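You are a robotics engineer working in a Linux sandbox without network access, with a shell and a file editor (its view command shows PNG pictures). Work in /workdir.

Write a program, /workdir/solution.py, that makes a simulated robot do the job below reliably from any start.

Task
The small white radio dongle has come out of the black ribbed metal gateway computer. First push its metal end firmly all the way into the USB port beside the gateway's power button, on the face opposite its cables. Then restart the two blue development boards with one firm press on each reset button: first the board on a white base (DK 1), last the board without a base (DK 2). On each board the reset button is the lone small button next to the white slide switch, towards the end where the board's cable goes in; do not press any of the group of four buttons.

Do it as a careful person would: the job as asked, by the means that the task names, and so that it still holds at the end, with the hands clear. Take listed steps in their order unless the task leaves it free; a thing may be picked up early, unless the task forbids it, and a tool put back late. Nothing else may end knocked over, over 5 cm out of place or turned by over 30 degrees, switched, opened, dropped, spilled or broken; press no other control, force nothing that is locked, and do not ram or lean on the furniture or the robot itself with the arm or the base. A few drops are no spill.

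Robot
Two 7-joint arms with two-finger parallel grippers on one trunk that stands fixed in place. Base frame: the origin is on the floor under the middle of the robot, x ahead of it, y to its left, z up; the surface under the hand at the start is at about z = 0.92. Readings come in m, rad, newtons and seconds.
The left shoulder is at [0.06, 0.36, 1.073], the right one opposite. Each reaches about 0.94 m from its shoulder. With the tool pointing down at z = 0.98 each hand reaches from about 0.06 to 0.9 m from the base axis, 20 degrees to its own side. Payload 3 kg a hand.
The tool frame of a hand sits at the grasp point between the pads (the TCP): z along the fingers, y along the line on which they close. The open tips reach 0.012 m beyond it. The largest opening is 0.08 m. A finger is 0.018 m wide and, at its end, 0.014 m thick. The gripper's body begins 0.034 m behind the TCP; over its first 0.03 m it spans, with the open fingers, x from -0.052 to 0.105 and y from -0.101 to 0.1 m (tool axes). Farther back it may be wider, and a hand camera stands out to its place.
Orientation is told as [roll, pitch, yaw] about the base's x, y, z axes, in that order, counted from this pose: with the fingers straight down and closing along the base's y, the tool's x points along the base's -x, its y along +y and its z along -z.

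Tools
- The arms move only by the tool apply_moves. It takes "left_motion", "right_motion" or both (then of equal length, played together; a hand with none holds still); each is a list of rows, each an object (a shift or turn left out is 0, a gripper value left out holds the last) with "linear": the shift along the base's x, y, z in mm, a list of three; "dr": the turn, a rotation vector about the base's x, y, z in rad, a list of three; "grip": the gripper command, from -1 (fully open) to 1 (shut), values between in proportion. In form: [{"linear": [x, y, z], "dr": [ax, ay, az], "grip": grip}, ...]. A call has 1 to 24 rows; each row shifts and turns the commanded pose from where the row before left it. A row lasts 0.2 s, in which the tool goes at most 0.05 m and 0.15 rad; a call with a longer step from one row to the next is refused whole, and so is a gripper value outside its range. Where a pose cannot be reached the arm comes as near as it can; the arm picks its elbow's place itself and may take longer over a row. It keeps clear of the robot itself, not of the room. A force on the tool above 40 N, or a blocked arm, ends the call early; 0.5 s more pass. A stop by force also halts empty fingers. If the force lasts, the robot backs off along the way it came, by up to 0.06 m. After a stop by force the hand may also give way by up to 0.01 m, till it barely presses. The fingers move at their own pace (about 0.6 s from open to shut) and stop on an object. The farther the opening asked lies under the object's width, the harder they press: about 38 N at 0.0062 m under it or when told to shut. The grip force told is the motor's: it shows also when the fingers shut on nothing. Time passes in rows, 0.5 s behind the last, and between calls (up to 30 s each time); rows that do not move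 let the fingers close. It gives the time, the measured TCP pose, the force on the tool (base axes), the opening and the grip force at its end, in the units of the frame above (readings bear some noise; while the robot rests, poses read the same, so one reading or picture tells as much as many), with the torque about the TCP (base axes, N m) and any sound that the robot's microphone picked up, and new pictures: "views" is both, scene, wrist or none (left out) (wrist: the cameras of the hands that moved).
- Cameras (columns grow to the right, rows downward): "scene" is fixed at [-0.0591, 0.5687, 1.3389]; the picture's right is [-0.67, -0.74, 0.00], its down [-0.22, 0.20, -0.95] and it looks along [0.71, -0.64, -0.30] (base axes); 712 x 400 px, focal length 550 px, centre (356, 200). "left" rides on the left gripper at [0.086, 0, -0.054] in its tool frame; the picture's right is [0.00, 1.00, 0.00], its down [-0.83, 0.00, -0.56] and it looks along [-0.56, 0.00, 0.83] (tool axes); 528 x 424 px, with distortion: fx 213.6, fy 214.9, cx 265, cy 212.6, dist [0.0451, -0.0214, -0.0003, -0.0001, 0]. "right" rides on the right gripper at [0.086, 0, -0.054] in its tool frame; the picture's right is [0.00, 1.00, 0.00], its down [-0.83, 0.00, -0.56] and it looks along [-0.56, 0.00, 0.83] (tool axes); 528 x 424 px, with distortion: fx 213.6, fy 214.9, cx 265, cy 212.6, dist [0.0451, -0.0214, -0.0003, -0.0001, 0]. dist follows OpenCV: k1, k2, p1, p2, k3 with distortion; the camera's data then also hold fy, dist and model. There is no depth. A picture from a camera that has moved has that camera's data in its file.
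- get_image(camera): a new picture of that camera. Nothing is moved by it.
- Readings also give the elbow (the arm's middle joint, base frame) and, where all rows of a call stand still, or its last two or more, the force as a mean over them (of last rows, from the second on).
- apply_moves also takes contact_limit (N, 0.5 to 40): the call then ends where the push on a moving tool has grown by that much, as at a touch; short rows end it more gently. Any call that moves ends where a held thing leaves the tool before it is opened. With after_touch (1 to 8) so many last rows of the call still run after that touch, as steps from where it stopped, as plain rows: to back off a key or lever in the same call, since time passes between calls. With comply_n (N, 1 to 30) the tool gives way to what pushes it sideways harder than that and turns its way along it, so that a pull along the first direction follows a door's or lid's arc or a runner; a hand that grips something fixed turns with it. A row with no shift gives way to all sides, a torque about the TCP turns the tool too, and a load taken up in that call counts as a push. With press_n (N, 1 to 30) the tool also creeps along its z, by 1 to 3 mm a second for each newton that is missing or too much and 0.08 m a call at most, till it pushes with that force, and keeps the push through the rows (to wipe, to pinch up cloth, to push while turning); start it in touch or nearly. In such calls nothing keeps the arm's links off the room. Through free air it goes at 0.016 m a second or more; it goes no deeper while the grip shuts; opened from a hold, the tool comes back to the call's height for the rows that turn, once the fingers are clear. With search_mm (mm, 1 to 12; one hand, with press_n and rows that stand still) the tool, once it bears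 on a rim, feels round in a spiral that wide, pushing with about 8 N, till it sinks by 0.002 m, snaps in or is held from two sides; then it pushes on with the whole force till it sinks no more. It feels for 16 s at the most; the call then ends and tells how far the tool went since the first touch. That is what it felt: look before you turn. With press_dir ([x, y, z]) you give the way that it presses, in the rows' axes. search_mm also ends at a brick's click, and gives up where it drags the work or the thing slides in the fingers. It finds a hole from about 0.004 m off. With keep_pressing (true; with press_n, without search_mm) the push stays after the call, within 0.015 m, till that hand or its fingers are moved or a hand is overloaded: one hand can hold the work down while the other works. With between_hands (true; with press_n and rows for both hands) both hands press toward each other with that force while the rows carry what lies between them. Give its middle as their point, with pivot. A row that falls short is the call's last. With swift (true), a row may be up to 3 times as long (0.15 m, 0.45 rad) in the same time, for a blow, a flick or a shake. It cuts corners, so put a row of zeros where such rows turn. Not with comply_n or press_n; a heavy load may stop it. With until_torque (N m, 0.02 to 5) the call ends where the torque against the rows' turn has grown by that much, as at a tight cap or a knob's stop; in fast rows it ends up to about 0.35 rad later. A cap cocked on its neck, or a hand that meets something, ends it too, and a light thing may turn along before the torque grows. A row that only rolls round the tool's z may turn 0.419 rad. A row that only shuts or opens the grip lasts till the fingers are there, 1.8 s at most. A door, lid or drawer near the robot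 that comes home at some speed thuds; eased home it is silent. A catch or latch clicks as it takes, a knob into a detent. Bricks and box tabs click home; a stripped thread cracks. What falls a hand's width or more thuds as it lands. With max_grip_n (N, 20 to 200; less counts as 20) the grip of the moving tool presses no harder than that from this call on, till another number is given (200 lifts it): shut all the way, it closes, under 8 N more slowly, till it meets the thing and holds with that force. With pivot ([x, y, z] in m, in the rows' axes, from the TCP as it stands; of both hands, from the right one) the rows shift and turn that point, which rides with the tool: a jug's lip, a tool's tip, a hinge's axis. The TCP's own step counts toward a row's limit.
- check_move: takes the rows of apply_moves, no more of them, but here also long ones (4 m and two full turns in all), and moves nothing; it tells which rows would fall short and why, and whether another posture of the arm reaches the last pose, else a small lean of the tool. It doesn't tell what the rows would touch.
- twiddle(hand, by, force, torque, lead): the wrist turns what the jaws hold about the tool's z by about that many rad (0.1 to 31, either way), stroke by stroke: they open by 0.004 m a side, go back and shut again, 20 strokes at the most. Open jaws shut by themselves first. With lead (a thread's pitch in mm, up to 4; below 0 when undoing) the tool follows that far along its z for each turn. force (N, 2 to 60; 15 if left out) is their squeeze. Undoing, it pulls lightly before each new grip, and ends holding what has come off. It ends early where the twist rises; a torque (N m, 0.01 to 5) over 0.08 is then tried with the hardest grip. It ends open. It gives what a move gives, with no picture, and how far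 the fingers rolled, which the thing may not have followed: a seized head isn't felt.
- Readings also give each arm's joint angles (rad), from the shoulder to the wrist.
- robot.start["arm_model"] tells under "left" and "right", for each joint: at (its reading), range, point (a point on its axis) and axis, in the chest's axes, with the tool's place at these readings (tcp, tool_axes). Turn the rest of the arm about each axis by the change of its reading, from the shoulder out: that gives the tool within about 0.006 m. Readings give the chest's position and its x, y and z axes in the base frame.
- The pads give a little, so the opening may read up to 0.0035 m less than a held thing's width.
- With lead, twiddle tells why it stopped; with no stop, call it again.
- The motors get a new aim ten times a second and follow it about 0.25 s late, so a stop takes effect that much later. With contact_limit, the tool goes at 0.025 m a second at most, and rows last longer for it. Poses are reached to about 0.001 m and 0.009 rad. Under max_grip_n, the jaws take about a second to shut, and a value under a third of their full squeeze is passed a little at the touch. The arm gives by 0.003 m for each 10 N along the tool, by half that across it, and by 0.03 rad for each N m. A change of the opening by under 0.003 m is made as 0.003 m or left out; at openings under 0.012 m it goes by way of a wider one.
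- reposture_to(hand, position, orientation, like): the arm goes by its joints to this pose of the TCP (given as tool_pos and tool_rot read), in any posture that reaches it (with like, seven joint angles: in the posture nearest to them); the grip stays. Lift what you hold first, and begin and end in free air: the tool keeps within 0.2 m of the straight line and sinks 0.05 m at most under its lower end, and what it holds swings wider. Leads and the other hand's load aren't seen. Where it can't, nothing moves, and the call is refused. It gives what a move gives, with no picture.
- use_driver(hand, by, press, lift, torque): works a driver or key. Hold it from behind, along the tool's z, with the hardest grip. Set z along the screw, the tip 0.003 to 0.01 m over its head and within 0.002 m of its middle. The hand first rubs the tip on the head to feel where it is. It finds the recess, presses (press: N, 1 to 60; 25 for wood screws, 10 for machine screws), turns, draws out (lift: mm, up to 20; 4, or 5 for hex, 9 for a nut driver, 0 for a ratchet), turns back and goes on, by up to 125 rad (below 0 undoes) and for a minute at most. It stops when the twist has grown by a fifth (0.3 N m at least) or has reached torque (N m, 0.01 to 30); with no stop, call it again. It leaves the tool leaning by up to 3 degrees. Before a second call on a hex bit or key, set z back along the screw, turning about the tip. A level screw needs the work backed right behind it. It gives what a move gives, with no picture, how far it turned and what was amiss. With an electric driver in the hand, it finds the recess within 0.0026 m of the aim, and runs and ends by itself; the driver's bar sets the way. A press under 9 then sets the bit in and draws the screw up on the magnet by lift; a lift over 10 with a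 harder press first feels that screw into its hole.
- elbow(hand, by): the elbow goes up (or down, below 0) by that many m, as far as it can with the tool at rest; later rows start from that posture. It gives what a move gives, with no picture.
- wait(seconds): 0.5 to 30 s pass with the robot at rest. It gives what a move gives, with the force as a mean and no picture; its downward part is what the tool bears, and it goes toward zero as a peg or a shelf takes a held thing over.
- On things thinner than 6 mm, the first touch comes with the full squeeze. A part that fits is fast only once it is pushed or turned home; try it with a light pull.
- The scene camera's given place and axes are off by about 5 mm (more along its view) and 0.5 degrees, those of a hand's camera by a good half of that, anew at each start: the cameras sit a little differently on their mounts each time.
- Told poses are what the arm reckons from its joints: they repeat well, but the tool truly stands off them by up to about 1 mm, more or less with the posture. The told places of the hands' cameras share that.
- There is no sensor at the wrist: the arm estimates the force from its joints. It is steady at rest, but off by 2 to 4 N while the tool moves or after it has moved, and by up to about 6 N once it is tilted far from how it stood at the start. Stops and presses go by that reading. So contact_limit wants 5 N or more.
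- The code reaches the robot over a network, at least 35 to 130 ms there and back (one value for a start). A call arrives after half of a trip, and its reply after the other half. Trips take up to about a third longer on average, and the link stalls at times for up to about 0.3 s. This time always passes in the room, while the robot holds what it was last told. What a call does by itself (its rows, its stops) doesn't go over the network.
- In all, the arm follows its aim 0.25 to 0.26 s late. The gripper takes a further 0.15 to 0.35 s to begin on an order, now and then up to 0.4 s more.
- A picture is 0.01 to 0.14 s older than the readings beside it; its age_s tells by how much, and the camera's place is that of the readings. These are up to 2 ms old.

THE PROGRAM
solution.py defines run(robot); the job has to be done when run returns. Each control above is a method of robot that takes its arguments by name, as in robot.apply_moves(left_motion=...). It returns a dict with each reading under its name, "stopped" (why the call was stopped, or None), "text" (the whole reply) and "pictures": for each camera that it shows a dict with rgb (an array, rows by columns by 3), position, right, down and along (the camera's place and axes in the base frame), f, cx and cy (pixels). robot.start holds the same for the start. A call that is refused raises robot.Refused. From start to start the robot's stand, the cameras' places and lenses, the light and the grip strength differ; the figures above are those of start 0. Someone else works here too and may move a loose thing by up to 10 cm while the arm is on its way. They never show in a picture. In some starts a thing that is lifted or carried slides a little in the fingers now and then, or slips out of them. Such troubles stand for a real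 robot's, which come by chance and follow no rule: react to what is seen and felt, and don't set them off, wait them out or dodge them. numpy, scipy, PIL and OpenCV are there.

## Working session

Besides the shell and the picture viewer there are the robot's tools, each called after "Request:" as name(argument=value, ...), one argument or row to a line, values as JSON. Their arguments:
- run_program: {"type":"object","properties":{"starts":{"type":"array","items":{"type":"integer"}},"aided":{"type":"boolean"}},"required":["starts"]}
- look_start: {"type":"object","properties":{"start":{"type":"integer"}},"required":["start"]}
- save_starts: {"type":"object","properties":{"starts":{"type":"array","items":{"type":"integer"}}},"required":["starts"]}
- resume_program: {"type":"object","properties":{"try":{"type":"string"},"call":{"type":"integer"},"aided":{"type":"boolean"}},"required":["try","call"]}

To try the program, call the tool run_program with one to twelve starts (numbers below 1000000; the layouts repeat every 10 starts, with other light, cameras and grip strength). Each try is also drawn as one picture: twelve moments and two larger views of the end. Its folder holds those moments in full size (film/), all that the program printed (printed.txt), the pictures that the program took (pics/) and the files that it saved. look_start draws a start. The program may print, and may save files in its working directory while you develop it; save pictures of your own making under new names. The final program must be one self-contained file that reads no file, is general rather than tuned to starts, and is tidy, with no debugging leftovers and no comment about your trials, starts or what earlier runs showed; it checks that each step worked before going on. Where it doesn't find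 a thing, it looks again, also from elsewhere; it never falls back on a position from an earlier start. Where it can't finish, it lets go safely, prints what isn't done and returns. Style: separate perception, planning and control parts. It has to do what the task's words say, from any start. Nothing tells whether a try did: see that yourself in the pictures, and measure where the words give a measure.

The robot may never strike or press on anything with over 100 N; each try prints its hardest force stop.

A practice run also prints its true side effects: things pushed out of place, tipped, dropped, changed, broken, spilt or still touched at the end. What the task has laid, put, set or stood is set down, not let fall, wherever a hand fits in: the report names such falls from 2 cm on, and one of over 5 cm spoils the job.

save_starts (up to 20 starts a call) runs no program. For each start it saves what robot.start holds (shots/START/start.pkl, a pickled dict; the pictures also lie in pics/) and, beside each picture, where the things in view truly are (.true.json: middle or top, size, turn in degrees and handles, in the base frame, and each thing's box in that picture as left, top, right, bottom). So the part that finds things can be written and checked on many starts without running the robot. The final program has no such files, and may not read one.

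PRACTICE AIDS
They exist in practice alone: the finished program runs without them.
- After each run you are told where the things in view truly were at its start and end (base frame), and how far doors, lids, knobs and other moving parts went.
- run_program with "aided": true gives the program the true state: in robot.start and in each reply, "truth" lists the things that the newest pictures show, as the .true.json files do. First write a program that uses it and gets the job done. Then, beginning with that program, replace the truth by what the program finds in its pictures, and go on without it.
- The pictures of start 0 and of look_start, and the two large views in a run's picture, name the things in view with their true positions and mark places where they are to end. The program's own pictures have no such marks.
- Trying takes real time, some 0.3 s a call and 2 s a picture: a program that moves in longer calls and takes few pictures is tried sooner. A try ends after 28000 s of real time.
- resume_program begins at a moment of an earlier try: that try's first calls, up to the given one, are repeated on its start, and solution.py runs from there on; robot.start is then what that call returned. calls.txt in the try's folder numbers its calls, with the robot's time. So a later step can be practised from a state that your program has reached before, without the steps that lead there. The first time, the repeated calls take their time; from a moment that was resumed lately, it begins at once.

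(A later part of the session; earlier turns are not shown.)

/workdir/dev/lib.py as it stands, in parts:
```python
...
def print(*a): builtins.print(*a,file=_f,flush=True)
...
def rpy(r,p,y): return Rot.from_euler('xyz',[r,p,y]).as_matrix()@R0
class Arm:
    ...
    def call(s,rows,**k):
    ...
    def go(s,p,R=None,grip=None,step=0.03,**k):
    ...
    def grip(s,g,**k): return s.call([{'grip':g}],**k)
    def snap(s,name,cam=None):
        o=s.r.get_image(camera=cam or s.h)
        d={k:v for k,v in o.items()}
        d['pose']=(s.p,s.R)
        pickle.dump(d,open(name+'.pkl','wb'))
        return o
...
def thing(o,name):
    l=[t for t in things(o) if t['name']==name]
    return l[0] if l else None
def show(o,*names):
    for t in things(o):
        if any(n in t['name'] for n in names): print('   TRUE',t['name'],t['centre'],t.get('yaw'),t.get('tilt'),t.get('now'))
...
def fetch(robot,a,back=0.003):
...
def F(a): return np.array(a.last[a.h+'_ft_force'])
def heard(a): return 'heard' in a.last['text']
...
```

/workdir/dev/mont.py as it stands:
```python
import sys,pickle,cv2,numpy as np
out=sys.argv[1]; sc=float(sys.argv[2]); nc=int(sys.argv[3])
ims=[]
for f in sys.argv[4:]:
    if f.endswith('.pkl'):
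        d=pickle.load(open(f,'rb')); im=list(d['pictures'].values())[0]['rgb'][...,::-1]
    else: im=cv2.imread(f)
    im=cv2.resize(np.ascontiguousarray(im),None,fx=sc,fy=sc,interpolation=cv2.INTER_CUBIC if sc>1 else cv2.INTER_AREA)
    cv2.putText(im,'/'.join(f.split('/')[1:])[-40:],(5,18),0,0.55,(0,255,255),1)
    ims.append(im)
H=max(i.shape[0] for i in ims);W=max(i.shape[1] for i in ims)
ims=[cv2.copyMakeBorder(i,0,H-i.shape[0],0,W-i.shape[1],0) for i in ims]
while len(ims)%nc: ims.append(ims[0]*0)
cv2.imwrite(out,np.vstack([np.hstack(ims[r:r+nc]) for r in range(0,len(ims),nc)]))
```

```bash
cd /workdir; cat > dev/sl.py <<'E'
import sys,re
for f in sys.argv[1:]:
    print('==',f)
    for l in open(f+'/log.txt'):
        m=re.match(r't (\S+) p (\[.*?\]) rot (\[.*?\]) F (\[.*?\]) T (\[.*?\]) w (\S+) (\S+) stop (.*)',l)
        if m:
            p=eval(m.group(2)); Fo=eval(m.group(4))
            print('%5s %6.1f %6.1f %6.1f F %5.1f %5.1f %5.1f w%.1f %s'%(m.group(1),p[0]*1e3,p[1]*1e3,p[2]*1e3,*Fo,float(m.group(6))*1e3,'STOP' if m.group(8).strip() else ''))
        elif 'stopped in row' in l and 'heard' not in l and 'left the' not in l: pass
        else: print(l.rstrip()[:150] if 'EXTRA' not in l else '   X '+l.rstrip()[-70:])
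E
python3 dev/sl.py runs/011_start1 runs/011_start4
```

```text
== runs/011_start1
  2.4  370.2 -150.4 1200.2 F   1.1   1.4  -0.3 w80.0 
  4.8  327.4  -50.0  980.4 F   1.6  -0.3   0.6 w40.0 
  6.0  333.8  -49.7  933.7 F   3.5  -0.4   0.4 w40.0 
  7.3  333.9  -49.8  933.9 F   2.9   0.2   0.0 w18.0 
  8.3  332.9  -50.2  964.3 F   0.9   0.5  -2.8 w18.0 
 10.6  545.6  -69.2  964.9 F  -0.5  -1.3  -1.3 w18.0 
 11.6  585.7  -68.4  955.2 F   0.0   0.1   1.5 w18.0 
   TRUE radio dongle [0.583, -0.068, 0.946] -90.0 90 None
   TRUE gateway computer [0.668, -0.084, 0.943] -90.0 0 None
   TRUE development board [0.472, -0.048, 0.929] -91.0 0 None
   TRUE development board [0.468, -0.13, 0.926] -91.0 0 None
 13.0  586.1  -56.7  955.6 F   0.3  -2.7  -0.3 w18.0 
   TRUE radio dongle [0.583, -0.057, 0.946] -90.0 90 None
   TRUE gateway computer [0.668, -0.084, 0.943] -90.0 0 None
   TRUE development board [0.473, -0.046, 0.929] -90.0 0 None
   TRUE development board [0.468, -0.13, 0.926] -91.0 0 None
 15.1  593.7  -56.0  953.7 F   1.0   0.1  -2.4 w18.0 STOP
 16.4  593.8  -56.0  953.8 F  -2.5   0.3  -3.3 w18.0 
 17.8  593.8  -56.0  953.5 F  -4.3  -0.4  -0.1 w18.0 
 19.0  594.1  -55.8  953.0 F  -7.4  -0.8   1.0 w18.0 
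 20.2  594.5  -55.3  952.5 F  -9.8  -2.7   4.5 w18.0 
 21.5  594.5  -55.5  952.3 F -10.2  -1.8   6.6 w18.0 
 22.7  594.6  -55.4  952.1 F -13.5  -2.7   9.1 w18.0 
 24.0  595.8  -55.1  951.7 F -15.2  -3.4  10.8 w18.0 
 25.2  595.9  -55.0  951.6 F -16.0  -4.1  12.8 w18.0 
 26.5  596.5  -55.0  952.7 F -20.5  -5.6  18.4 w18.0 
   X    EXTRA ['heard: snap']
   TRUE radio dongle [0.594, -0.055, 0.944] -90.0 90 None
   TRUE gateway computer [0.67, -0.084, 0.943] -91.0 0 None
   TRUE development board [0.473, -0.046, 0.929] -90.0 0 None
   TRUE development board [0.468, -0.13, 0.926] -91.0 0 None
 27.5  596.6  -55.2  953.1 F  -0.9   0.1  -5.2 w18.0 
 29.1  596.5  -55.2  953.2 F  -0.8  -0.8  -0.4 w28.1 
 30.2  586.5  -58.7 1004.8 F   2.1   1.1  -2.5 w28.1 
   TRUE radio dongle [0.594, -0.055, 0.944] -90.0 90 None
   TRUE gateway computer [0.67, -0.084, 0.943] -90.0 0 None
   TRUE development board [0.474, -0.044, 0.929] -88.0 0 None
   TRUE development board [0.468, -0.13, 0.926] -91.0 0 None
 32.5  480.6  -99.8 1021.6 F   0.9  -1.1  -2.1 w80.0 
   TRUE left board reset button [0.465, -0.019, 0.934] None None -0.0
   TRUE right board reset button [0.461, -0.104, 0.927] None None -0.0
 36.9  419.1  -80.7 1002.0 F   2.2  -1.0  -1.1 w80.0 
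 38.1  421.5  -18.7  979.2 F   0.9  -0.8   1.3 w80.0 
 39.0  420.5  -18.9  955.3 F   1.2  -0.7  -0.2 w80.0 
 40.0  420.6  -19.0  955.3 F   1.2  -0.7  -0.4 w80.0 
 42.0  421.3  -18.9  947.4 F  -1.5  -0.9   3.0 w80.0 STOP
   X manded pose now lies on the row's line, as far along as the tool got"]
 43.3  421.1  -18.6  946.5 F  -1.1  -1.9   3.2 w80.0 
   X    EXTRA ['heard: click']
   TRUE right board reset button [0.461, -0.104, 0.927] None None -0.0
 44.7  421.1  -18.6  946.2 F  -2.1  -1.5   4.5 w79.8 
   TRUE right board reset button [0.461, -0.104, 0.927] None None -0.0
 46.0  421.2  -18.6  945.9 F  -3.5  -2.5   8.4 w79.6 
   TRUE right board reset button [0.461, -0.104, 0.927] None None -0.0
 47.4  421.2  -18.5  945.7 F  -4.2  -3.1  10.8 w79.5 
   TRUE right board reset button [0.461, -0.104, 0.927] None None -0.0
 48.8  421.3  -18.4  945.5 F  -4.9  -3.8  13.0 w79.5 
   TRUE right board reset button [0.461, -0.104, 0.927] None None -0.0
 50.0  421.3  -18.2  974.8 F   1.0  -0.8  -0.4 w80.0 
 51.2  415.0 -103.5  969.2 F  -0.7   0.0  -1.4 w80.0 
 52.1  415.5 -103.9  945.8 F  -0.4   0.5  -0.6 w80.0 
 53.1  415.4 -104.0  945.9 F  -0.4   0.6  -0.8 w80.0 
 54.8  415.5 -103.9  940.1 F  -0.1   0.3   2.5 w80.0 STOP
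   X manded pose now lies on the row's line, as far along as the tool got"]
 56.1  415.5 -103.7  939.5 F  -0.5  -1.3   4.7 w80.0 
   X    EXTRA ['heard: click']
   TRUE left board reset button [0.466, -0.019, 0.934] None None -0.0
 57.5  415.5 -103.6  939.2 F  -1.7  -2.1   7.9 w79.6 
   TRUE left board reset button [0.466, -0.019, 0.934] None None -0.0
 58.9  415.6 -103.5  939.0 F  -2.8  -2.6  10.5 w79.6 
   TRUE left board reset button [0.466, -0.019, 0.934] None None -0.0
 60.2  415.9 -103.6  938.5 F  -3.2  -3.0  12.9 w79.5 
   TRUE left board reset button [0.466, -0.019, 0.934] None None -0.0
 61.4  415.4 -103.3  967.4 F   0.1   0.8  -2.4 w80.0 
 62.7  419.8  -99.6 1049.5 F   1.2  -0.4  -2.3 w80.0 
== runs/011_start4
  2.4  468.8  -49.6 1199.8 F   1.6   1.4  -0.1 w80.0 
  4.8  427.3   49.7  980.2 F  -0.3   0.3  -0.2 w40.0 
  5.8  433.6   50.4  933.6 F   0.9   1.8  -0.1 w40.0 
  7.0  433.8   50.3  933.4 F   0.8   2.1  -0.3 w18.3 
  8.0  432.9   50.2  963.4 F   0.5   1.6  -0.4 w18.3 
 10.2  645.5   31.6  965.1 F   0.1   2.1  -1.1 w18.3 
 11.2  685.6   31.5  954.9 F   0.2   1.2  -0.7 w18.3 
   TRUE radio dongle [0.683, 0.031, 0.946] -90.0 90 None
   TRUE gateway computer [0.768, 0.016, 0.943] -90.0 0 None
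   TRUE development board [0.572, 0.052, 0.929] -92.0 0 None
   TRUE development board [0.568, -0.03, 0.926] -92.0 0 None
 12.5  685.8   43.4  954.6 F   1.5  -0.5   0.1 w18.3 
   TRUE radio dongle [0.683, 0.043, 0.946] -90.0 90 None
   TRUE gateway computer [0.768, 0.016, 0.943] -90.0 0 None
   TRUE development board [0.573, 0.055, 0.929] -89.0 0 None
   TRUE development board [0.568, -0.03, 0.926] -92.0 0 None
 14.5  692.9   44.0  953.5 F   2.0   1.5  -1.4 w18.3 STOP
 15.7  693.6   44.2  953.4 F  -3.1   0.0  -0.9 w18.3 
 16.9  693.6   44.5  953.2 F  -4.8  -0.4   0.2 w18.3 
 18.1  693.9   44.3  952.8 F  -7.6  -0.1   1.6 w18.3 
 19.3  693.9   44.3  952.4 F  -8.9  -1.1   3.6 w18.3 
 20.5  694.6   44.7  952.3 F -11.1  -1.6   4.9 w18.3 
 21.7  695.0   44.9  952.1 F -12.0  -2.1   6.2 w18.3 
 22.9  695.2   45.3  951.8 F -13.6  -3.3   9.0 w18.3 
 24.1  696.3   45.5  951.5 F -15.7  -3.5  11.0 w18.3 
 25.2  697.2   45.1  952.9 F -13.9  -2.7  12.9 w18.3 
   X    EXTRA ['heard: snap']
   TRUE radio dongle [0.694, 0.045, 0.944] -90.0 90 None
   TRUE gateway computer [0.771, 0.016, 0.943] -91.0 0 None
   TRUE development board [0.574, 0.055, 0.929] -89.0 0 None
   TRUE development board [0.568, -0.03, 0.926] -92.0 0 None
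 26.1  697.1   45.0  953.0 F  -0.5   0.7  -4.7 w18.3 
 27.7  697.2   45.0  953.2 F  -0.2   0.1  -0.8 w28.2 
 28.7  687.8   42.2 1004.5 F   0.3   1.8  -2.9 w28.3 
   TRUE radio dongle [0.694, 0.045, 0.944] -91.0 90 None
   TRUE gateway computer [0.77, 0.016, 0.943] -91.0 0 None
   TRUE development board [0.575, 0.056, 0.929] -87.0 0 None
   TRUE development board [0.568, -0.03, 0.926] -92.0 0 None
 30.7  580.6   -0.5 1020.7 F   0.1   2.5  -0.2 w79.6 
   TRUE left board reset button [0.566, 0.081, 0.934] None None -0.0
   TRUE right board reset button [0.561, -0.004, 0.927] None None -0.0
 34.2  519.9   19.0 1001.9 F   0.8   1.1  -1.4 w79.6 
 35.4  522.3   81.6  978.4 F   0.8   1.1   0.8 w79.6 
 36.2  521.8   81.5  954.2 F  -0.8   2.5  -2.1 w79.6 
 37.2  522.1   81.4  954.3 F  -0.2   2.2  -2.8 w79.6 
 39.1  522.3   81.5  947.3 F  -1.2   0.8  -0.4 w79.5 STOP
   X manded pose now lies on the row's line, as far along as the tool got"]
 40.3  522.3   81.3  946.7 F  -1.3   0.8   1.4 w79.5 
   X    EXTRA ['heard: click']
   TRUE right board reset button [0.561, -0.004, 0.927] None None -0.0
 41.5  522.4   81.4  946.4 F  -2.4   0.1   4.1 w79.3 
   TRUE right board reset button [0.561, -0.004, 0.927] None None -0.0
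 42.8  522.5   81.4  946.3 F  -3.0  -0.7   5.9 w79.2 
   TRUE right board reset button [0.561, -0.004, 0.927] None None -0.0
 44.1  522.6   81.7  946.0 F  -3.7  -0.9   7.7 w79.0 
   TRUE right board reset button [0.561, -0.004, 0.927] None None -0.0
 45.4  522.6   81.8  945.7 F  -3.7  -1.2  10.7 w79.0 
   TRUE right board reset button [0.561, -0.004, 0.927] None None -0.0
 46.7  522.8   81.9  945.5 F  -5.9  -2.8  13.1 w78.6 
   TRUE right board reset button [0.561, -0.004, 0.927] None None -0.0
 47.9  523.1   82.2  975.2 F  -0.9   0.1   0.8 w79.6 
 49.1  515.5   -3.9  969.8 F  -1.0   1.3  -0.2 w79.6 
 49.9  514.9   -3.5  944.6 F   0.4   2.7  -0.4 w79.6 
 50.9  515.2   -3.7  945.0 F   0.6   2.3  -0.3 w79.6 
 52.6  515.7   -3.8  940.3 F  -0.1   1.3   2.4 w79.6 STOP
   X manded pose now lies on the row's line, as far along as the tool got"]
 53.8  515.8   -3.7  939.5 F  -0.8   0.6   4.1 w79.5 
   X    EXTRA ['heard: click']
   TRUE left board reset button [0.566, 0.081, 0.934] None None -0.0
 55.1  515.9   -3.7  939.1 F  -1.7  -0.1   6.3 w79.3 
   TRUE left board reset button [0.566, 0.081, 0.934] None None -0.0
 56.4  516.1   -3.6  939.0 F  -2.9  -0.9   8.6 w79.0 
   TRUE left board reset button [0.566, 0.081, 0.934] None None -0.0
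 57.7  516.0   -3.5  938.8 F  -1.4  -1.6  10.0 w79.3 
   TRUE left board reset button [0.566, 0.081, 0.934] None None -0.0
 59.0  516.2   -3.4  938.5 F  -3.6  -2.7  14.3 w79.0 
   TRUE left board reset button [0.566, 0.081, 0.934] None None -0.0
 60.0  516.0   -3.5  967.5 F   0.1   0.6  -1.8 w79.6 
 61.4  519.6   -0.3 1049.1 F   0.8   2.0  -0.5 w79.6 
```

```bash
cd /workdir; python3 dev/sl.py runs/011_start2 | head -22;  python3 dev/sl.py runs/011_start5 | sed -n '16,34p'; grep -h -A1 'left the tool' runs/011_start2/log.txt | cut -c1-400; python3 dev/mont.py v1.png 0.9 4 runs/011_start1/{c4,c5,c7,c8,p935_4,p928_3,c10}.pkl runs/011_start2/{c4,c9}.pkl runs/011_start4/{c4,c5,c7}.pkl
```

```text
== runs/011_start2
  2.0  419.8 -150.6 1199.7 F   0.8  -1.0   0.5 w80.1 
  4.3  377.0  -50.4  980.4 F  -1.6  -0.4   2.3 w39.9 
  5.4  384.3  -49.6  933.5 F   0.1  -1.3   1.5 w39.9 
  6.6  384.5  -50.2  933.2 F   0.5  -0.6   2.1 w18.0 
  7.6  384.0  -50.7  963.7 F  -0.2  -1.6   0.1 w18.0 
  9.8  595.8  -68.3  964.6 F  -0.4   0.2   2.0 w0.0 STOP
   X held thing left the tool; the commanded pose is now the measured one']
 10.8  637.0  -68.7  953.3 F  -1.0  -0.2   1.8 w0.0 
   TRUE radio dongle [0.541, -0.065, 0.943] -97.0 90 None
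   TRUE gateway computer [0.718, -0.084, 0.943] -90.0 0 None
   TRUE development board [0.522, -0.048, 0.929] -91.0 0 None
   TRUE development board [0.518, -0.13, 0.926] -91.0 0 None
 12.4  530.6 -100.2 1018.9 F   1.3  -0.8   1.4 w80.1 
   TRUE left board reset button [0.515, -0.022, 0.934] None None -0.0
   TRUE right board reset button [0.511, -0.104, 0.927] None None -0.0
 15.9  470.0  -80.6  999.8 F   0.3  -0.7  -0.5 w80.1 
 17.1  469.6  -22.4  977.3 F  -0.9  -1.1   0.3 w80.1 
 17.9  468.8  -22.1  953.2 F  -0.6  -0.7   0.9 w80.1 
 18.8  469.1  -22.5  953.4 F  -0.5  -0.7   0.9 w80.1 
 20.6  469.1  -22.6  947.0 F   0.3  -0.9   2.1 w79.9 STOP
   X manded pose now lies on the row's line, as far along as the tool got"]
   TRUE development board [0.473, -0.045, 0.929] -89.0 0 None
   TRUE development board [0.468, -0.13, 0.926] -91.0 0 None
 14.7  592.6  -56.5  953.5 F  -1.4  -1.4  -4.8 w18.0 STOP
 15.9  593.4  -56.6  953.4 F  -5.4  -2.1  -2.9 w18.0 
 17.1  593.5  -56.3  953.0 F  -8.0  -3.0  -1.0 w18.0 
 18.4  593.4  -56.1  952.5 F -11.4  -3.9   1.5 w18.0 
 19.6  593.4  -56.1  952.3 F -12.5  -4.5   3.7 w18.0 
 20.8  593.7  -56.0  952.1 F -15.0  -4.3   5.9 w18.0 
 22.1  593.8  -56.0  951.8 F -16.6  -5.1   8.2 w18.0 
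 23.3  594.4  -55.8  951.6 F -18.3  -4.5  10.2 w18.0 
 24.5  594.9  -55.9  951.9 F -20.1  -6.5  15.5 w18.0 
   X    EXTRA ['heard: snap']
   TRUE radio dongle [0.592, -0.056, 0.943] -90.0 90 None
   TRUE gateway computer [0.669, -0.084, 0.943] -90.0 0 None
   TRUE development board [0.473, -0.045, 0.929] -89.0 0 None
   TRUE development board [0.468, -0.13, 0.926] -91.0 0 None
 25.5  595.5  -56.3  952.7 F   1.9  -0.4  -4.2 w18.0 
 26.7  594.7  -55.9  953.7 F  -0.6  -0.8  -0.8 w28.1 
 27.8  585.0  -58.9 1004.0 F  -0.2   0.7  -1.0 w28.1 
t 9.8 p [0.5958, -0.0683, 0.9646] rot [-0.001, 0.002, 0.0] F [-0.4, 0.2, 2.0] T [-0.14, -0.03, 0.07] w 0.0 30.1 stop stopped in row 8 (right hand): the held thing left the tool;
   EXTRA ['stopped in row 8 (right hand): the held thing left the tool; the commanded pose is now the measured one']
t 10.8 p [0.637, -0.0687, 0.9533] rot [0.0, 0.0, 0.0] F [-1.0, -0.2, 1.8] T [-0.19, -0.08, 0.0] w 0.0 30.6 stop 
```

View /workdir/v1.png

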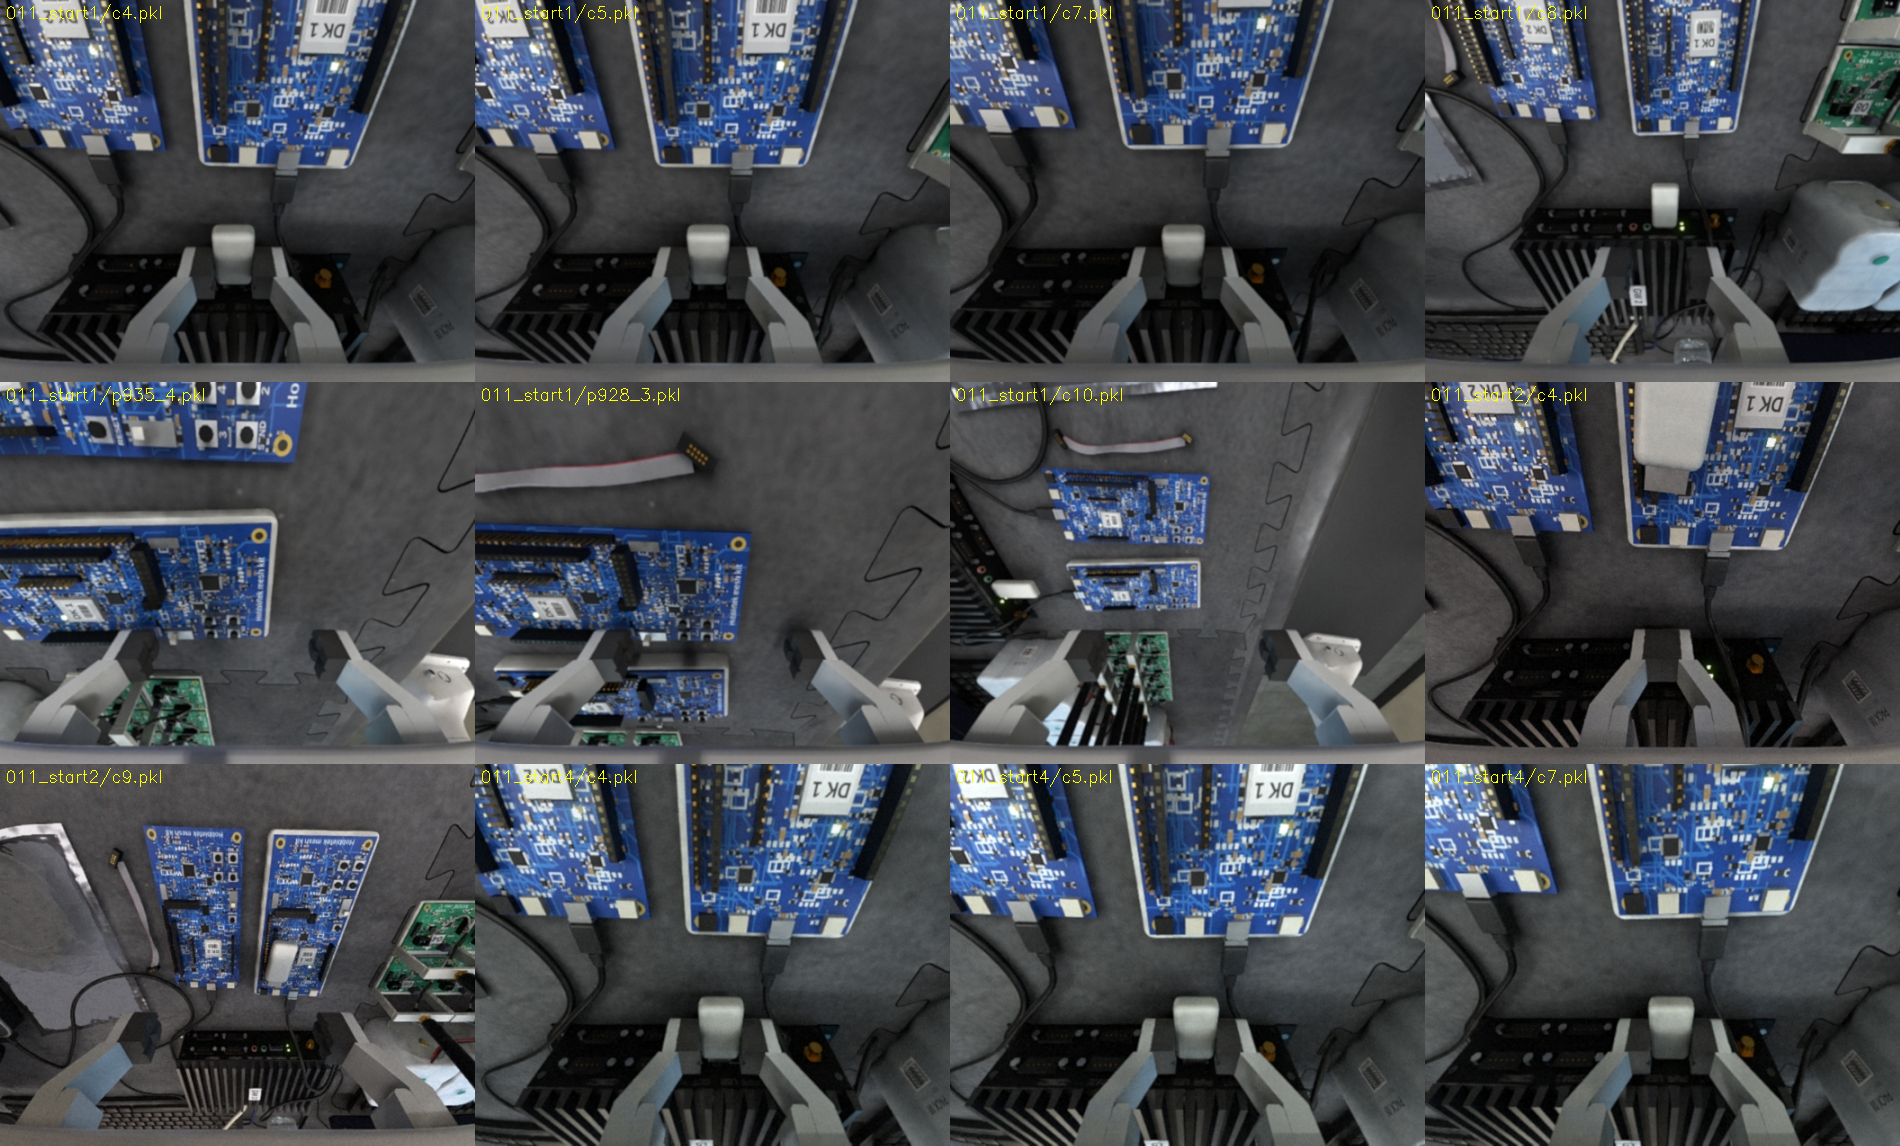

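```bash
cd /workdir; cat >> dev/lib.py <<'E'
def seat(a,n=22,fmax=34):
    a.go(a.cp+[0.02,0,0],contact_limit=5,step=0.002)
    a.call([{'linear':[2,0,0]},{},{}])
    for v in range(0,n,2):
        if heard(a): return True
        if a.last['stopped'] or np.linalg.norm(F(a))>fmax: break
        a.call([{'linear':[0.7,0,-1.4]}]*2+[{},{}])
    return heard(a)
E
cat dev/lib.py > solution.py; cat >> solution.py <<'E'
def run(robot):
    a=Arm(robot,'right')
    o,home=fetch(robot,a,-0.004)
    if o is None: return
    gz=a.p[2]-0.03
    k=round(robot.start['right_tool_pos'][0],2)
    key={0.61:0}.get(k)
    import hashlib
    print('key',robot.start['right_tool_pos'])
    if abs(o[0])<0.01: offs=[(0,0,0.25,0),(0,0,0.17,0),(0,0,0.1,0),(0,0,0.05,0)] if key==0 else [(-6,0,0,0),(-4.5,0,0,0),(-3.5,0,0,0),(-2.5,0,0,0),(-1.5,0,0,0)]
    else: offs=[(0,s*d,0,0) for d in (6,4.5,3.5,2.5,1.5) for s in [1 if abs(robot.start['left_tool_pos'][0]-0.631)<0.003 else -1]]
    home[2]+=0.0005
    a.go(home+[-0.05,-0.012,0.010]); a.go(home+[-0.009,-0.012,0.0])
    for dy,dz,yaw,pit in offs:
        if a.last['right_gripper_width']<0.01: return
        s=a.snap('c4'); g=thing(s,'gateway computer'); gy=np.radians(g['yaw']+90)
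        port=np.array(g['centre'])+Rot.from_euler('z',gy).apply([-0.057,0.028,0]); port[2]=0.9445
        R=rpy(0,0,yaw+gy); tcp=port+[0,dy/1e3,dz/1e3+0.0005]-Rot.from_euler('z',yaw+gy).apply([0.015,0,0.9245-gz])
        print('TRY',dy,dz,yaw,pit)
        a.go(tcp+[-0.009,0,0],R,step=0.004); show(a.snap('c5'),'dongle','gateway computer')
        ok=seat(a); show(a.snap('c6'),'dongle','gateway computer')
        a.go(a.p+[0,0,0.001])
        if ok: break
        a.go(a.cp+[-0.009,0,0])
    a.grip(0.3); a.go(a.cp+[-0.01,-0.003,0.05]); show(a.snap('c8'),'dongle','gateway c')
E
```

```text
(no output)
```

Request:
run_program(
  starts=[0,1,4,5],
  aided=true,
)

```text
start 0: the program ran to its end; ended at 76 s after 72 calls; force stops 1, the hardest at 40 N; side effects: none; picture: runs/012_start0/film.png
truly, at the start (base frame, m): radio dongle middle [0.431, 0.05, 0.924], turned -90.0 degrees; gateway front port middle [0.712, 0.044, 0.944], turned -90.0 degrees; antenna middle [0.593, 0.27, 1.052], turned -90.0 degrees; antenna middle [0.593, 0.321, 1.052], turned -90.0 degrees; antenna middle [0.592, 0.218, 1.053], turned -90.0 degrees; antenna middle [0.643, 0.269, 1.052], turned -90.0 degrees; antenna middle [0.644, 0.321, 1.053], turned -90.0 degrees; pack 02 battery plug middle [0.572, 0.428, 1.032], turned -179.0 degrees; antenna middle [0.592, 0.167, 1.052], turned -90.0 degrees; antenna middle [0.643, 0.218, 1.052], turned -90.0 degrees; battery lead middle [0.564, 0.418, 0.997]; antenna middle [0.642, 0.166, 1.053], turned -90.0 degrees; laptop lid middle [0.736, -0.425, 1.07], turned to 113.5 degrees (shut 0.0, open 135.0); laptop escape key middle [0.636, -0.255, 0.948], slid to -0.0 (shut 0.0, open 0.002); sensor node middle [0.573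, 0.27, 0.94], turned -90.0 degrees; sensor node middle [0.574, 0.321, 0.94], turned -90.0 degrees
truly, at the end (base frame, m): radio dongle middle [0.715, 0.052, 0.944], turned -93.0 degrees; gateway front port middle [0.735, 0.051, 0.944], turned -93.0 degrees; gateway power button middle [0.735, 0.077, 0.932], slid to -0.0 (shut 0.0, open 0.002); board plug middle [0.653, 0.061, 0.932], turned 91.0 degrees; board cable middle [0.787, 0.087, 0.954]; gateway computer middle [0.789, 0.02, 0.943], turned -93.0 degrees; board plug middle [0.648, -0.028, 0.925], turned 89.0 degrees; antenna middle [0.642, 0.166, 1.053], turned -90.0 degrees; battery pack middle [0.732, 0.185, 0.949], turned -90.0 degrees; development board middle [0.571, 0.055, 0.929], turned -89.0 degrees; sensor node middle [0.623, 0.166, 0.94], turned -90.0 degrees; antenna middle [0.592, 0.167, 1.052], turned -90.0 degrees; battery lead middle [0.673, 0.213, 0.964]; development board middle [0.568, -0.03, 0.926], turned -91.0 degrees; antenna middle [0.593, 0.27, 1.052], turned -90.0 degrees; antenna middle [0.593, 0.321, 1.052], turned -90.0 degrees
truly, parts that move: laptop lid turns from 0 (shut) to 135 (open) degrees: 113.5 at the start, 113.5 to 113.5 on the way, 113.5 at the end; laptop escape key slides from 0 (shut) to 2 (open) mm: -0 at the start, -0 to -0 on the way, -0 at the end; left board send button slides from 0 (shut) to 1 (open) mm: -0 at the start, -0 to -0 on the way, -0 at the end; gateway power button slides from 0 (shut) to 2 (open) mm: -0 at the start, -0 to -0 on the way, -0 at the end

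start 1: the program ran to its end; ended at 82 s after 75 calls; force stops 4, the hardest at 41 N; side effects: none; picture: runs/012_start1/film.png
truly, at the start (base frame, m): radio dongle middle [0.331, -0.05, 0.924], turned -90.0 degrees; gateway front port middle [0.612, -0.056, 0.944], turned -90.0 degrees; antenna middle [0.543, 0.169, 1.052], turned -90.0 degrees; antenna middle [0.543, 0.118, 1.052], turned -90.0 degrees; antenna middle [0.544, 0.221, 1.053], turned -90.0 degrees; antenna middle [0.542, 0.066, 1.053], turned -90.0 degrees; antenna middle [0.493, 0.17, 1.052], turned -90.0 degrees; antenna middle [0.492, 0.118, 1.053], turned -90.0 degrees; antenna middle [0.493, 0.221, 1.052], turned -90.0 degrees; antenna middle [0.492, 0.067, 1.052], turned -90.0 degrees; battery lead middle [0.573, 0.113, 0.964]; laptop escape key middle [0.536, -0.355, 0.948], slid to -0.0 (shut 0.0, open 0.002); battery lead middle [0.579, 0.16, 0.958]; laptop lid middle [0.636, -0.525, 1.07], turned to 113.5 degrees (shut 0.0, open 135.0); battery pack middle [0.634, 0.149, 0.949], turned -90.0 degrees; pack 08 battery plug middle [0.569, 0.155, 0.954], turned 172.0 degrees
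truly, at the end (base frame, m): radio dongle middle [0.601, -0.048, 0.924], turned -85.0 degrees; gateway front port middle [0.623, -0.052, 0.944], turned -92.0 degrees; board plug middle [0.556, -0.039, 0.932], turned 91.0 degrees; gateway power button middle [0.622, -0.026, 0.932], slid to -0.0 (shut 0.0, open 0.002); board cable middle [0.681, -0.015, 0.954]; gateway computer middle [0.678, -0.082, 0.943], turned -92.0 degrees; board plug middle [0.548, -0.128, 0.925], turned 89.0 degrees; antenna middle [0.542, 0.066, 1.053], turned -90.0 degrees; development board middle [0.473, -0.045, 0.929], turned -89.0 degrees; battery pack middle [0.632, 0.085, 0.949], turned -90.0 degrees; sensor node middle [0.523, 0.066, 0.94], turned -90.0 degrees; antenna middle [0.492, 0.067, 1.052], turned -90.0 degrees; development board middle [0.468, -0.13, 0.926], turned -91.0 degrees; ribbon cable connector middle [0.514, -0.182, 0.923], turned -65.0 degrees; battery lead middle [0.573, 0.113, 0.964]; uplink plug middle [0.757, -0.088, 0.948], turned 88.0 degrees
truly, parts that move: laptop escape key slides from 0 (shut) to 2 (open) mm: -0 at the start, -0 to -0 on the way, -0 at the end; laptop lid turns from 0 (shut) to 135 (open) degrees: 113.5 at the start, 113.5 to 113.5 on the way, 113.5 at the end; left board fourth button slides from 0 (shut) to 1 (open) mm: -0 at the start, -0 to -0 on the way, -0 at the end; left board third button slides from 0 (shut) to 1 (open) mm: -0 at the start, -0 to -0 on the way, -0 at the end; left board switch slides from 0 (shut) to 5 (open) mm: 5 at the start, 5 to 5 on the way, 5 at the end; left board second button slides from 0 (shut) to 1 (open) mm: -0 at the start, -0 to -0 on the way, -0 at the end; left board send button slides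 from 0 (shut) to 1 (open) mm: -0 at the start, -0 to -0 on the way, -0 at the end; gateway power button slides from 0 (shut) to 2 (open) mm: -0 at the start, -0 to -0 on the way, -0 at the end

start 4: the program ran to its end; ended at 11 s after 8 calls; force stops 0; side effects: none; picture: runs/012_start4/film.png
truly, at the start (base frame, m): radio dongle middle [0.431, 0.05, 0.924], turned -90.0 degrees; gateway front port middle [0.712, 0.044, 0.944], turned -90.0 degrees; antenna middle [0.593, 0.27, 1.052], turned -90.0 degrees; antenna middle [0.592, 0.218, 1.053], turned -90.0 degrees; antenna middle [0.593, 0.321, 1.052], turned -90.0 degrees; antenna middle [0.592, 0.167, 1.052], turned -90.0 degrees; antenna middle [0.643, 0.269, 1.052], turned -90.0 degrees; antenna middle [0.643, 0.218, 1.052], turned -90.0 degrees; antenna middle [0.644, 0.321, 1.053], turned -90.0 degrees; antenna middle [0.642, 0.166, 1.053], turned -90.0 degrees; laptop escape key middle [0.635, -0.255, 0.948], slid to -0.0 (shut 0.0, open 0.002); laptop lid middle [0.736, -0.426, 1.07], turned to 113.5 degrees (shut 0.0, open 135.0); pack 02 battery plug middle [0.572, 0.428, 1.032], turned -179.0 degrees; laptop network plug middle [0.701, -0.266, 0.936], turned 90.0 degrees; laptop refresh key middle [0.636, -0.345, 0.948], slid to -0.0 (shut 0.0, open 0.002); battery lead middle [0.564, 0.418, 0.997]
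truly, at the end (base frame, m): radio dongle middle [0.524, 0.036, 0.94], turned -73.0 degrees; board plug middle [0.654, 0.054, 0.932], turned 88.0 degrees; gateway power button middle [0.711, 0.07, 0.932], slid to -0.0 (shut 0.0, open 0.002); board plug middle [0.648, -0.028, 0.925], turned 88.0 degrees; gateway computer middle [0.768, 0.016, 0.943], turned -90.0 degrees; board cable middle [0.776, 0.081, 0.954]; development board middle [0.572, 0.052, 0.929], turned -92.0 degrees; development board middle [0.568, -0.03, 0.926], turned -92.0 degrees; ribbon cable connector middle [0.614, -0.082, 0.923], turned -65.0 degrees; sensor node middle [0.623, 0.166, 0.94], turned -90.0 degrees; battery pack middle [0.732, 0.185, 0.949], turned -90.0 degrees; antenna middle [0.642, 0.166, 1.053], turned -90.0 degrees; ribbon cable middle [0.566, -0.078, 0.922]; sensor node middle [0.572, 0.166, 0.94], turned -90.0 degrees; link cable middle [0.746, -0.134, 0.925]; antenna middle [0.593, 0.27, 1.052], turned -90.0 degrees
truly, parts that move: laptop escape key slides from 0 (shut) to 2 (open) mm: -0 at the start, -0 to -0 on the way, -0 at the end; laptop lid turns from 0 (shut) to 135 (open) degrees: 113.5 at the start, 113.5 to 113.5 on the way, 113.5 at the end; laptop refresh key slides from 0 (shut) to 2 (open) mm: -0 at the start, -0 to -0 on the way, -0 at the end; right board second button slides from 0 (shut) to 1 (open) mm: -0 at the start, -0 to -0 on the way, -0 at the end; right board send button slides from 0 (shut) to 1 (open) mm: -0 at the start, -0 to -0 on the way, -0 at the end; right board fourth button slides from 0 (shut) to 1 (open) mm: -0 at the start, -0 to -0 on the way, -0 at the end; right board third button slides from 0 (shut) to 1 (open) mm: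 -0 at the start, -0 to -0 on the way, -0 at the end; left board second button slides from 0 (shut) to 1 (open) mm: -0 at the start, -0 to -0 on the way, -0 at the end

start 5: the program ran to its end; ended at 44 s after 38 calls; force stops 0; side effects: none; picture: runs/012_start5/film.png
truly, at the start (base frame, m): radio dongle middle [0.331, -0.05, 0.924], turned -90.0 degrees; antenna middle [0.543, 0.118, 1.052], turned -90.0 degrees; antenna middle [0.542, 0.066, 1.053], turned -90.0 degrees; antenna middle [0.492, 0.118, 1.053], turned -90.0 degrees; antenna middle [0.492, 0.067, 1.052], turned -90.0 degrees; antenna middle [0.543, 0.169, 1.052], turned -90.0 degrees; antenna middle [0.493, 0.17, 1.052], turned -90.0 degrees; antenna middle [0.544, 0.221, 1.053], turned -90.0 degrees; antenna middle [0.493, 0.221, 1.052], turned -90.0 degrees; battery lead middle [0.573, 0.113, 0.964]; battery lead middle [0.579, 0.16, 0.958]; pack 08 battery plug middle [0.569, 0.155, 0.954], turned 172.0 degrees; laptop escape key middle [0.536, -0.355, 0.948], slid to -0.0 (shut 0.0, open 0.002); battery pack middle [0.632, 0.085, 0.949], turned -90.0 degrees; battery pack middle [0.634, 0.149, 0.949], turned -90.0 degrees; pack 02 battery plug middle [0.472, 0.328, 1.032], turned -179.0 degrees
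truly, at the end (base frame, m): radio dongle middle [0.599, -0.054, 0.944], turned -91.0 degrees; gateway front port middle [0.619, -0.055, 0.944], turned -91.0 degrees; gateway power button middle [0.618, -0.029, 0.932], slid to -0.0 (shut 0.0, open 0.002); board plug middle [0.559, -0.038, 0.932], turned 96.0 degrees; board cable middle [0.677, -0.016, 0.953]; gateway computer middle [0.675, -0.084, 0.943], turned -91.0 degrees; board plug middle [0.548, -0.128, 0.925], turned 89.0 degrees; development board middle [0.477, -0.051, 0.929], turned -84.0 degrees; antenna middle [0.542, 0.066, 1.053], turned -90.0 degrees; battery pack middle [0.632, 0.085, 0.949], turned -90.0 degrees; sensor node middle [0.523, 0.066, 0.94], turned -90.0 degrees; development board middle [0.468, -0.13, 0.926], turned -91.0 degrees; antenna middle [0.492, 0.067, 1.052], turned -90.0 degrees; ribbon cable connector middle [0.514, -0.182, 0.923], turned -65.0 degrees; uplink plug middle [0.753, -0.089, 0.948], turned 89.0 degrees; cable plug middle [0.755, -0.035, 0.94], turned 89.0 degrees
truly, parts that move: laptop escape key slides from 0 (shut) to 2 (open) mm: -0 at the start, -0 to -0 on the way, -0 at the end; left board second button slides from 0 (shut) to 1 (open) mm: -0 at the start, -0 to -0 on the way, -0 at the end; left board send button slides from 0 (shut) to 1 (open) mm: -0 at the start, -0 to -0 on the way, -0 at the end; left board fourth button slides from 0 (shut) to 1 (open) mm: -0 at the start, -0 to -0 on the way, -0 at the end; left board third button slides from 0 (shut) to 1 (open) mm: -0 at the start, -0 to -0 on the way, -0 at the end; left board switch slides from 0 (shut) to 5 (open) mm: 5 at the start, 5 to 5 on the way, 5 at the end; gateway power button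 slides from 0 (shut) to 2 (open) mm: -0 at the start, -0 to -0 on the way, -0 at the end
```

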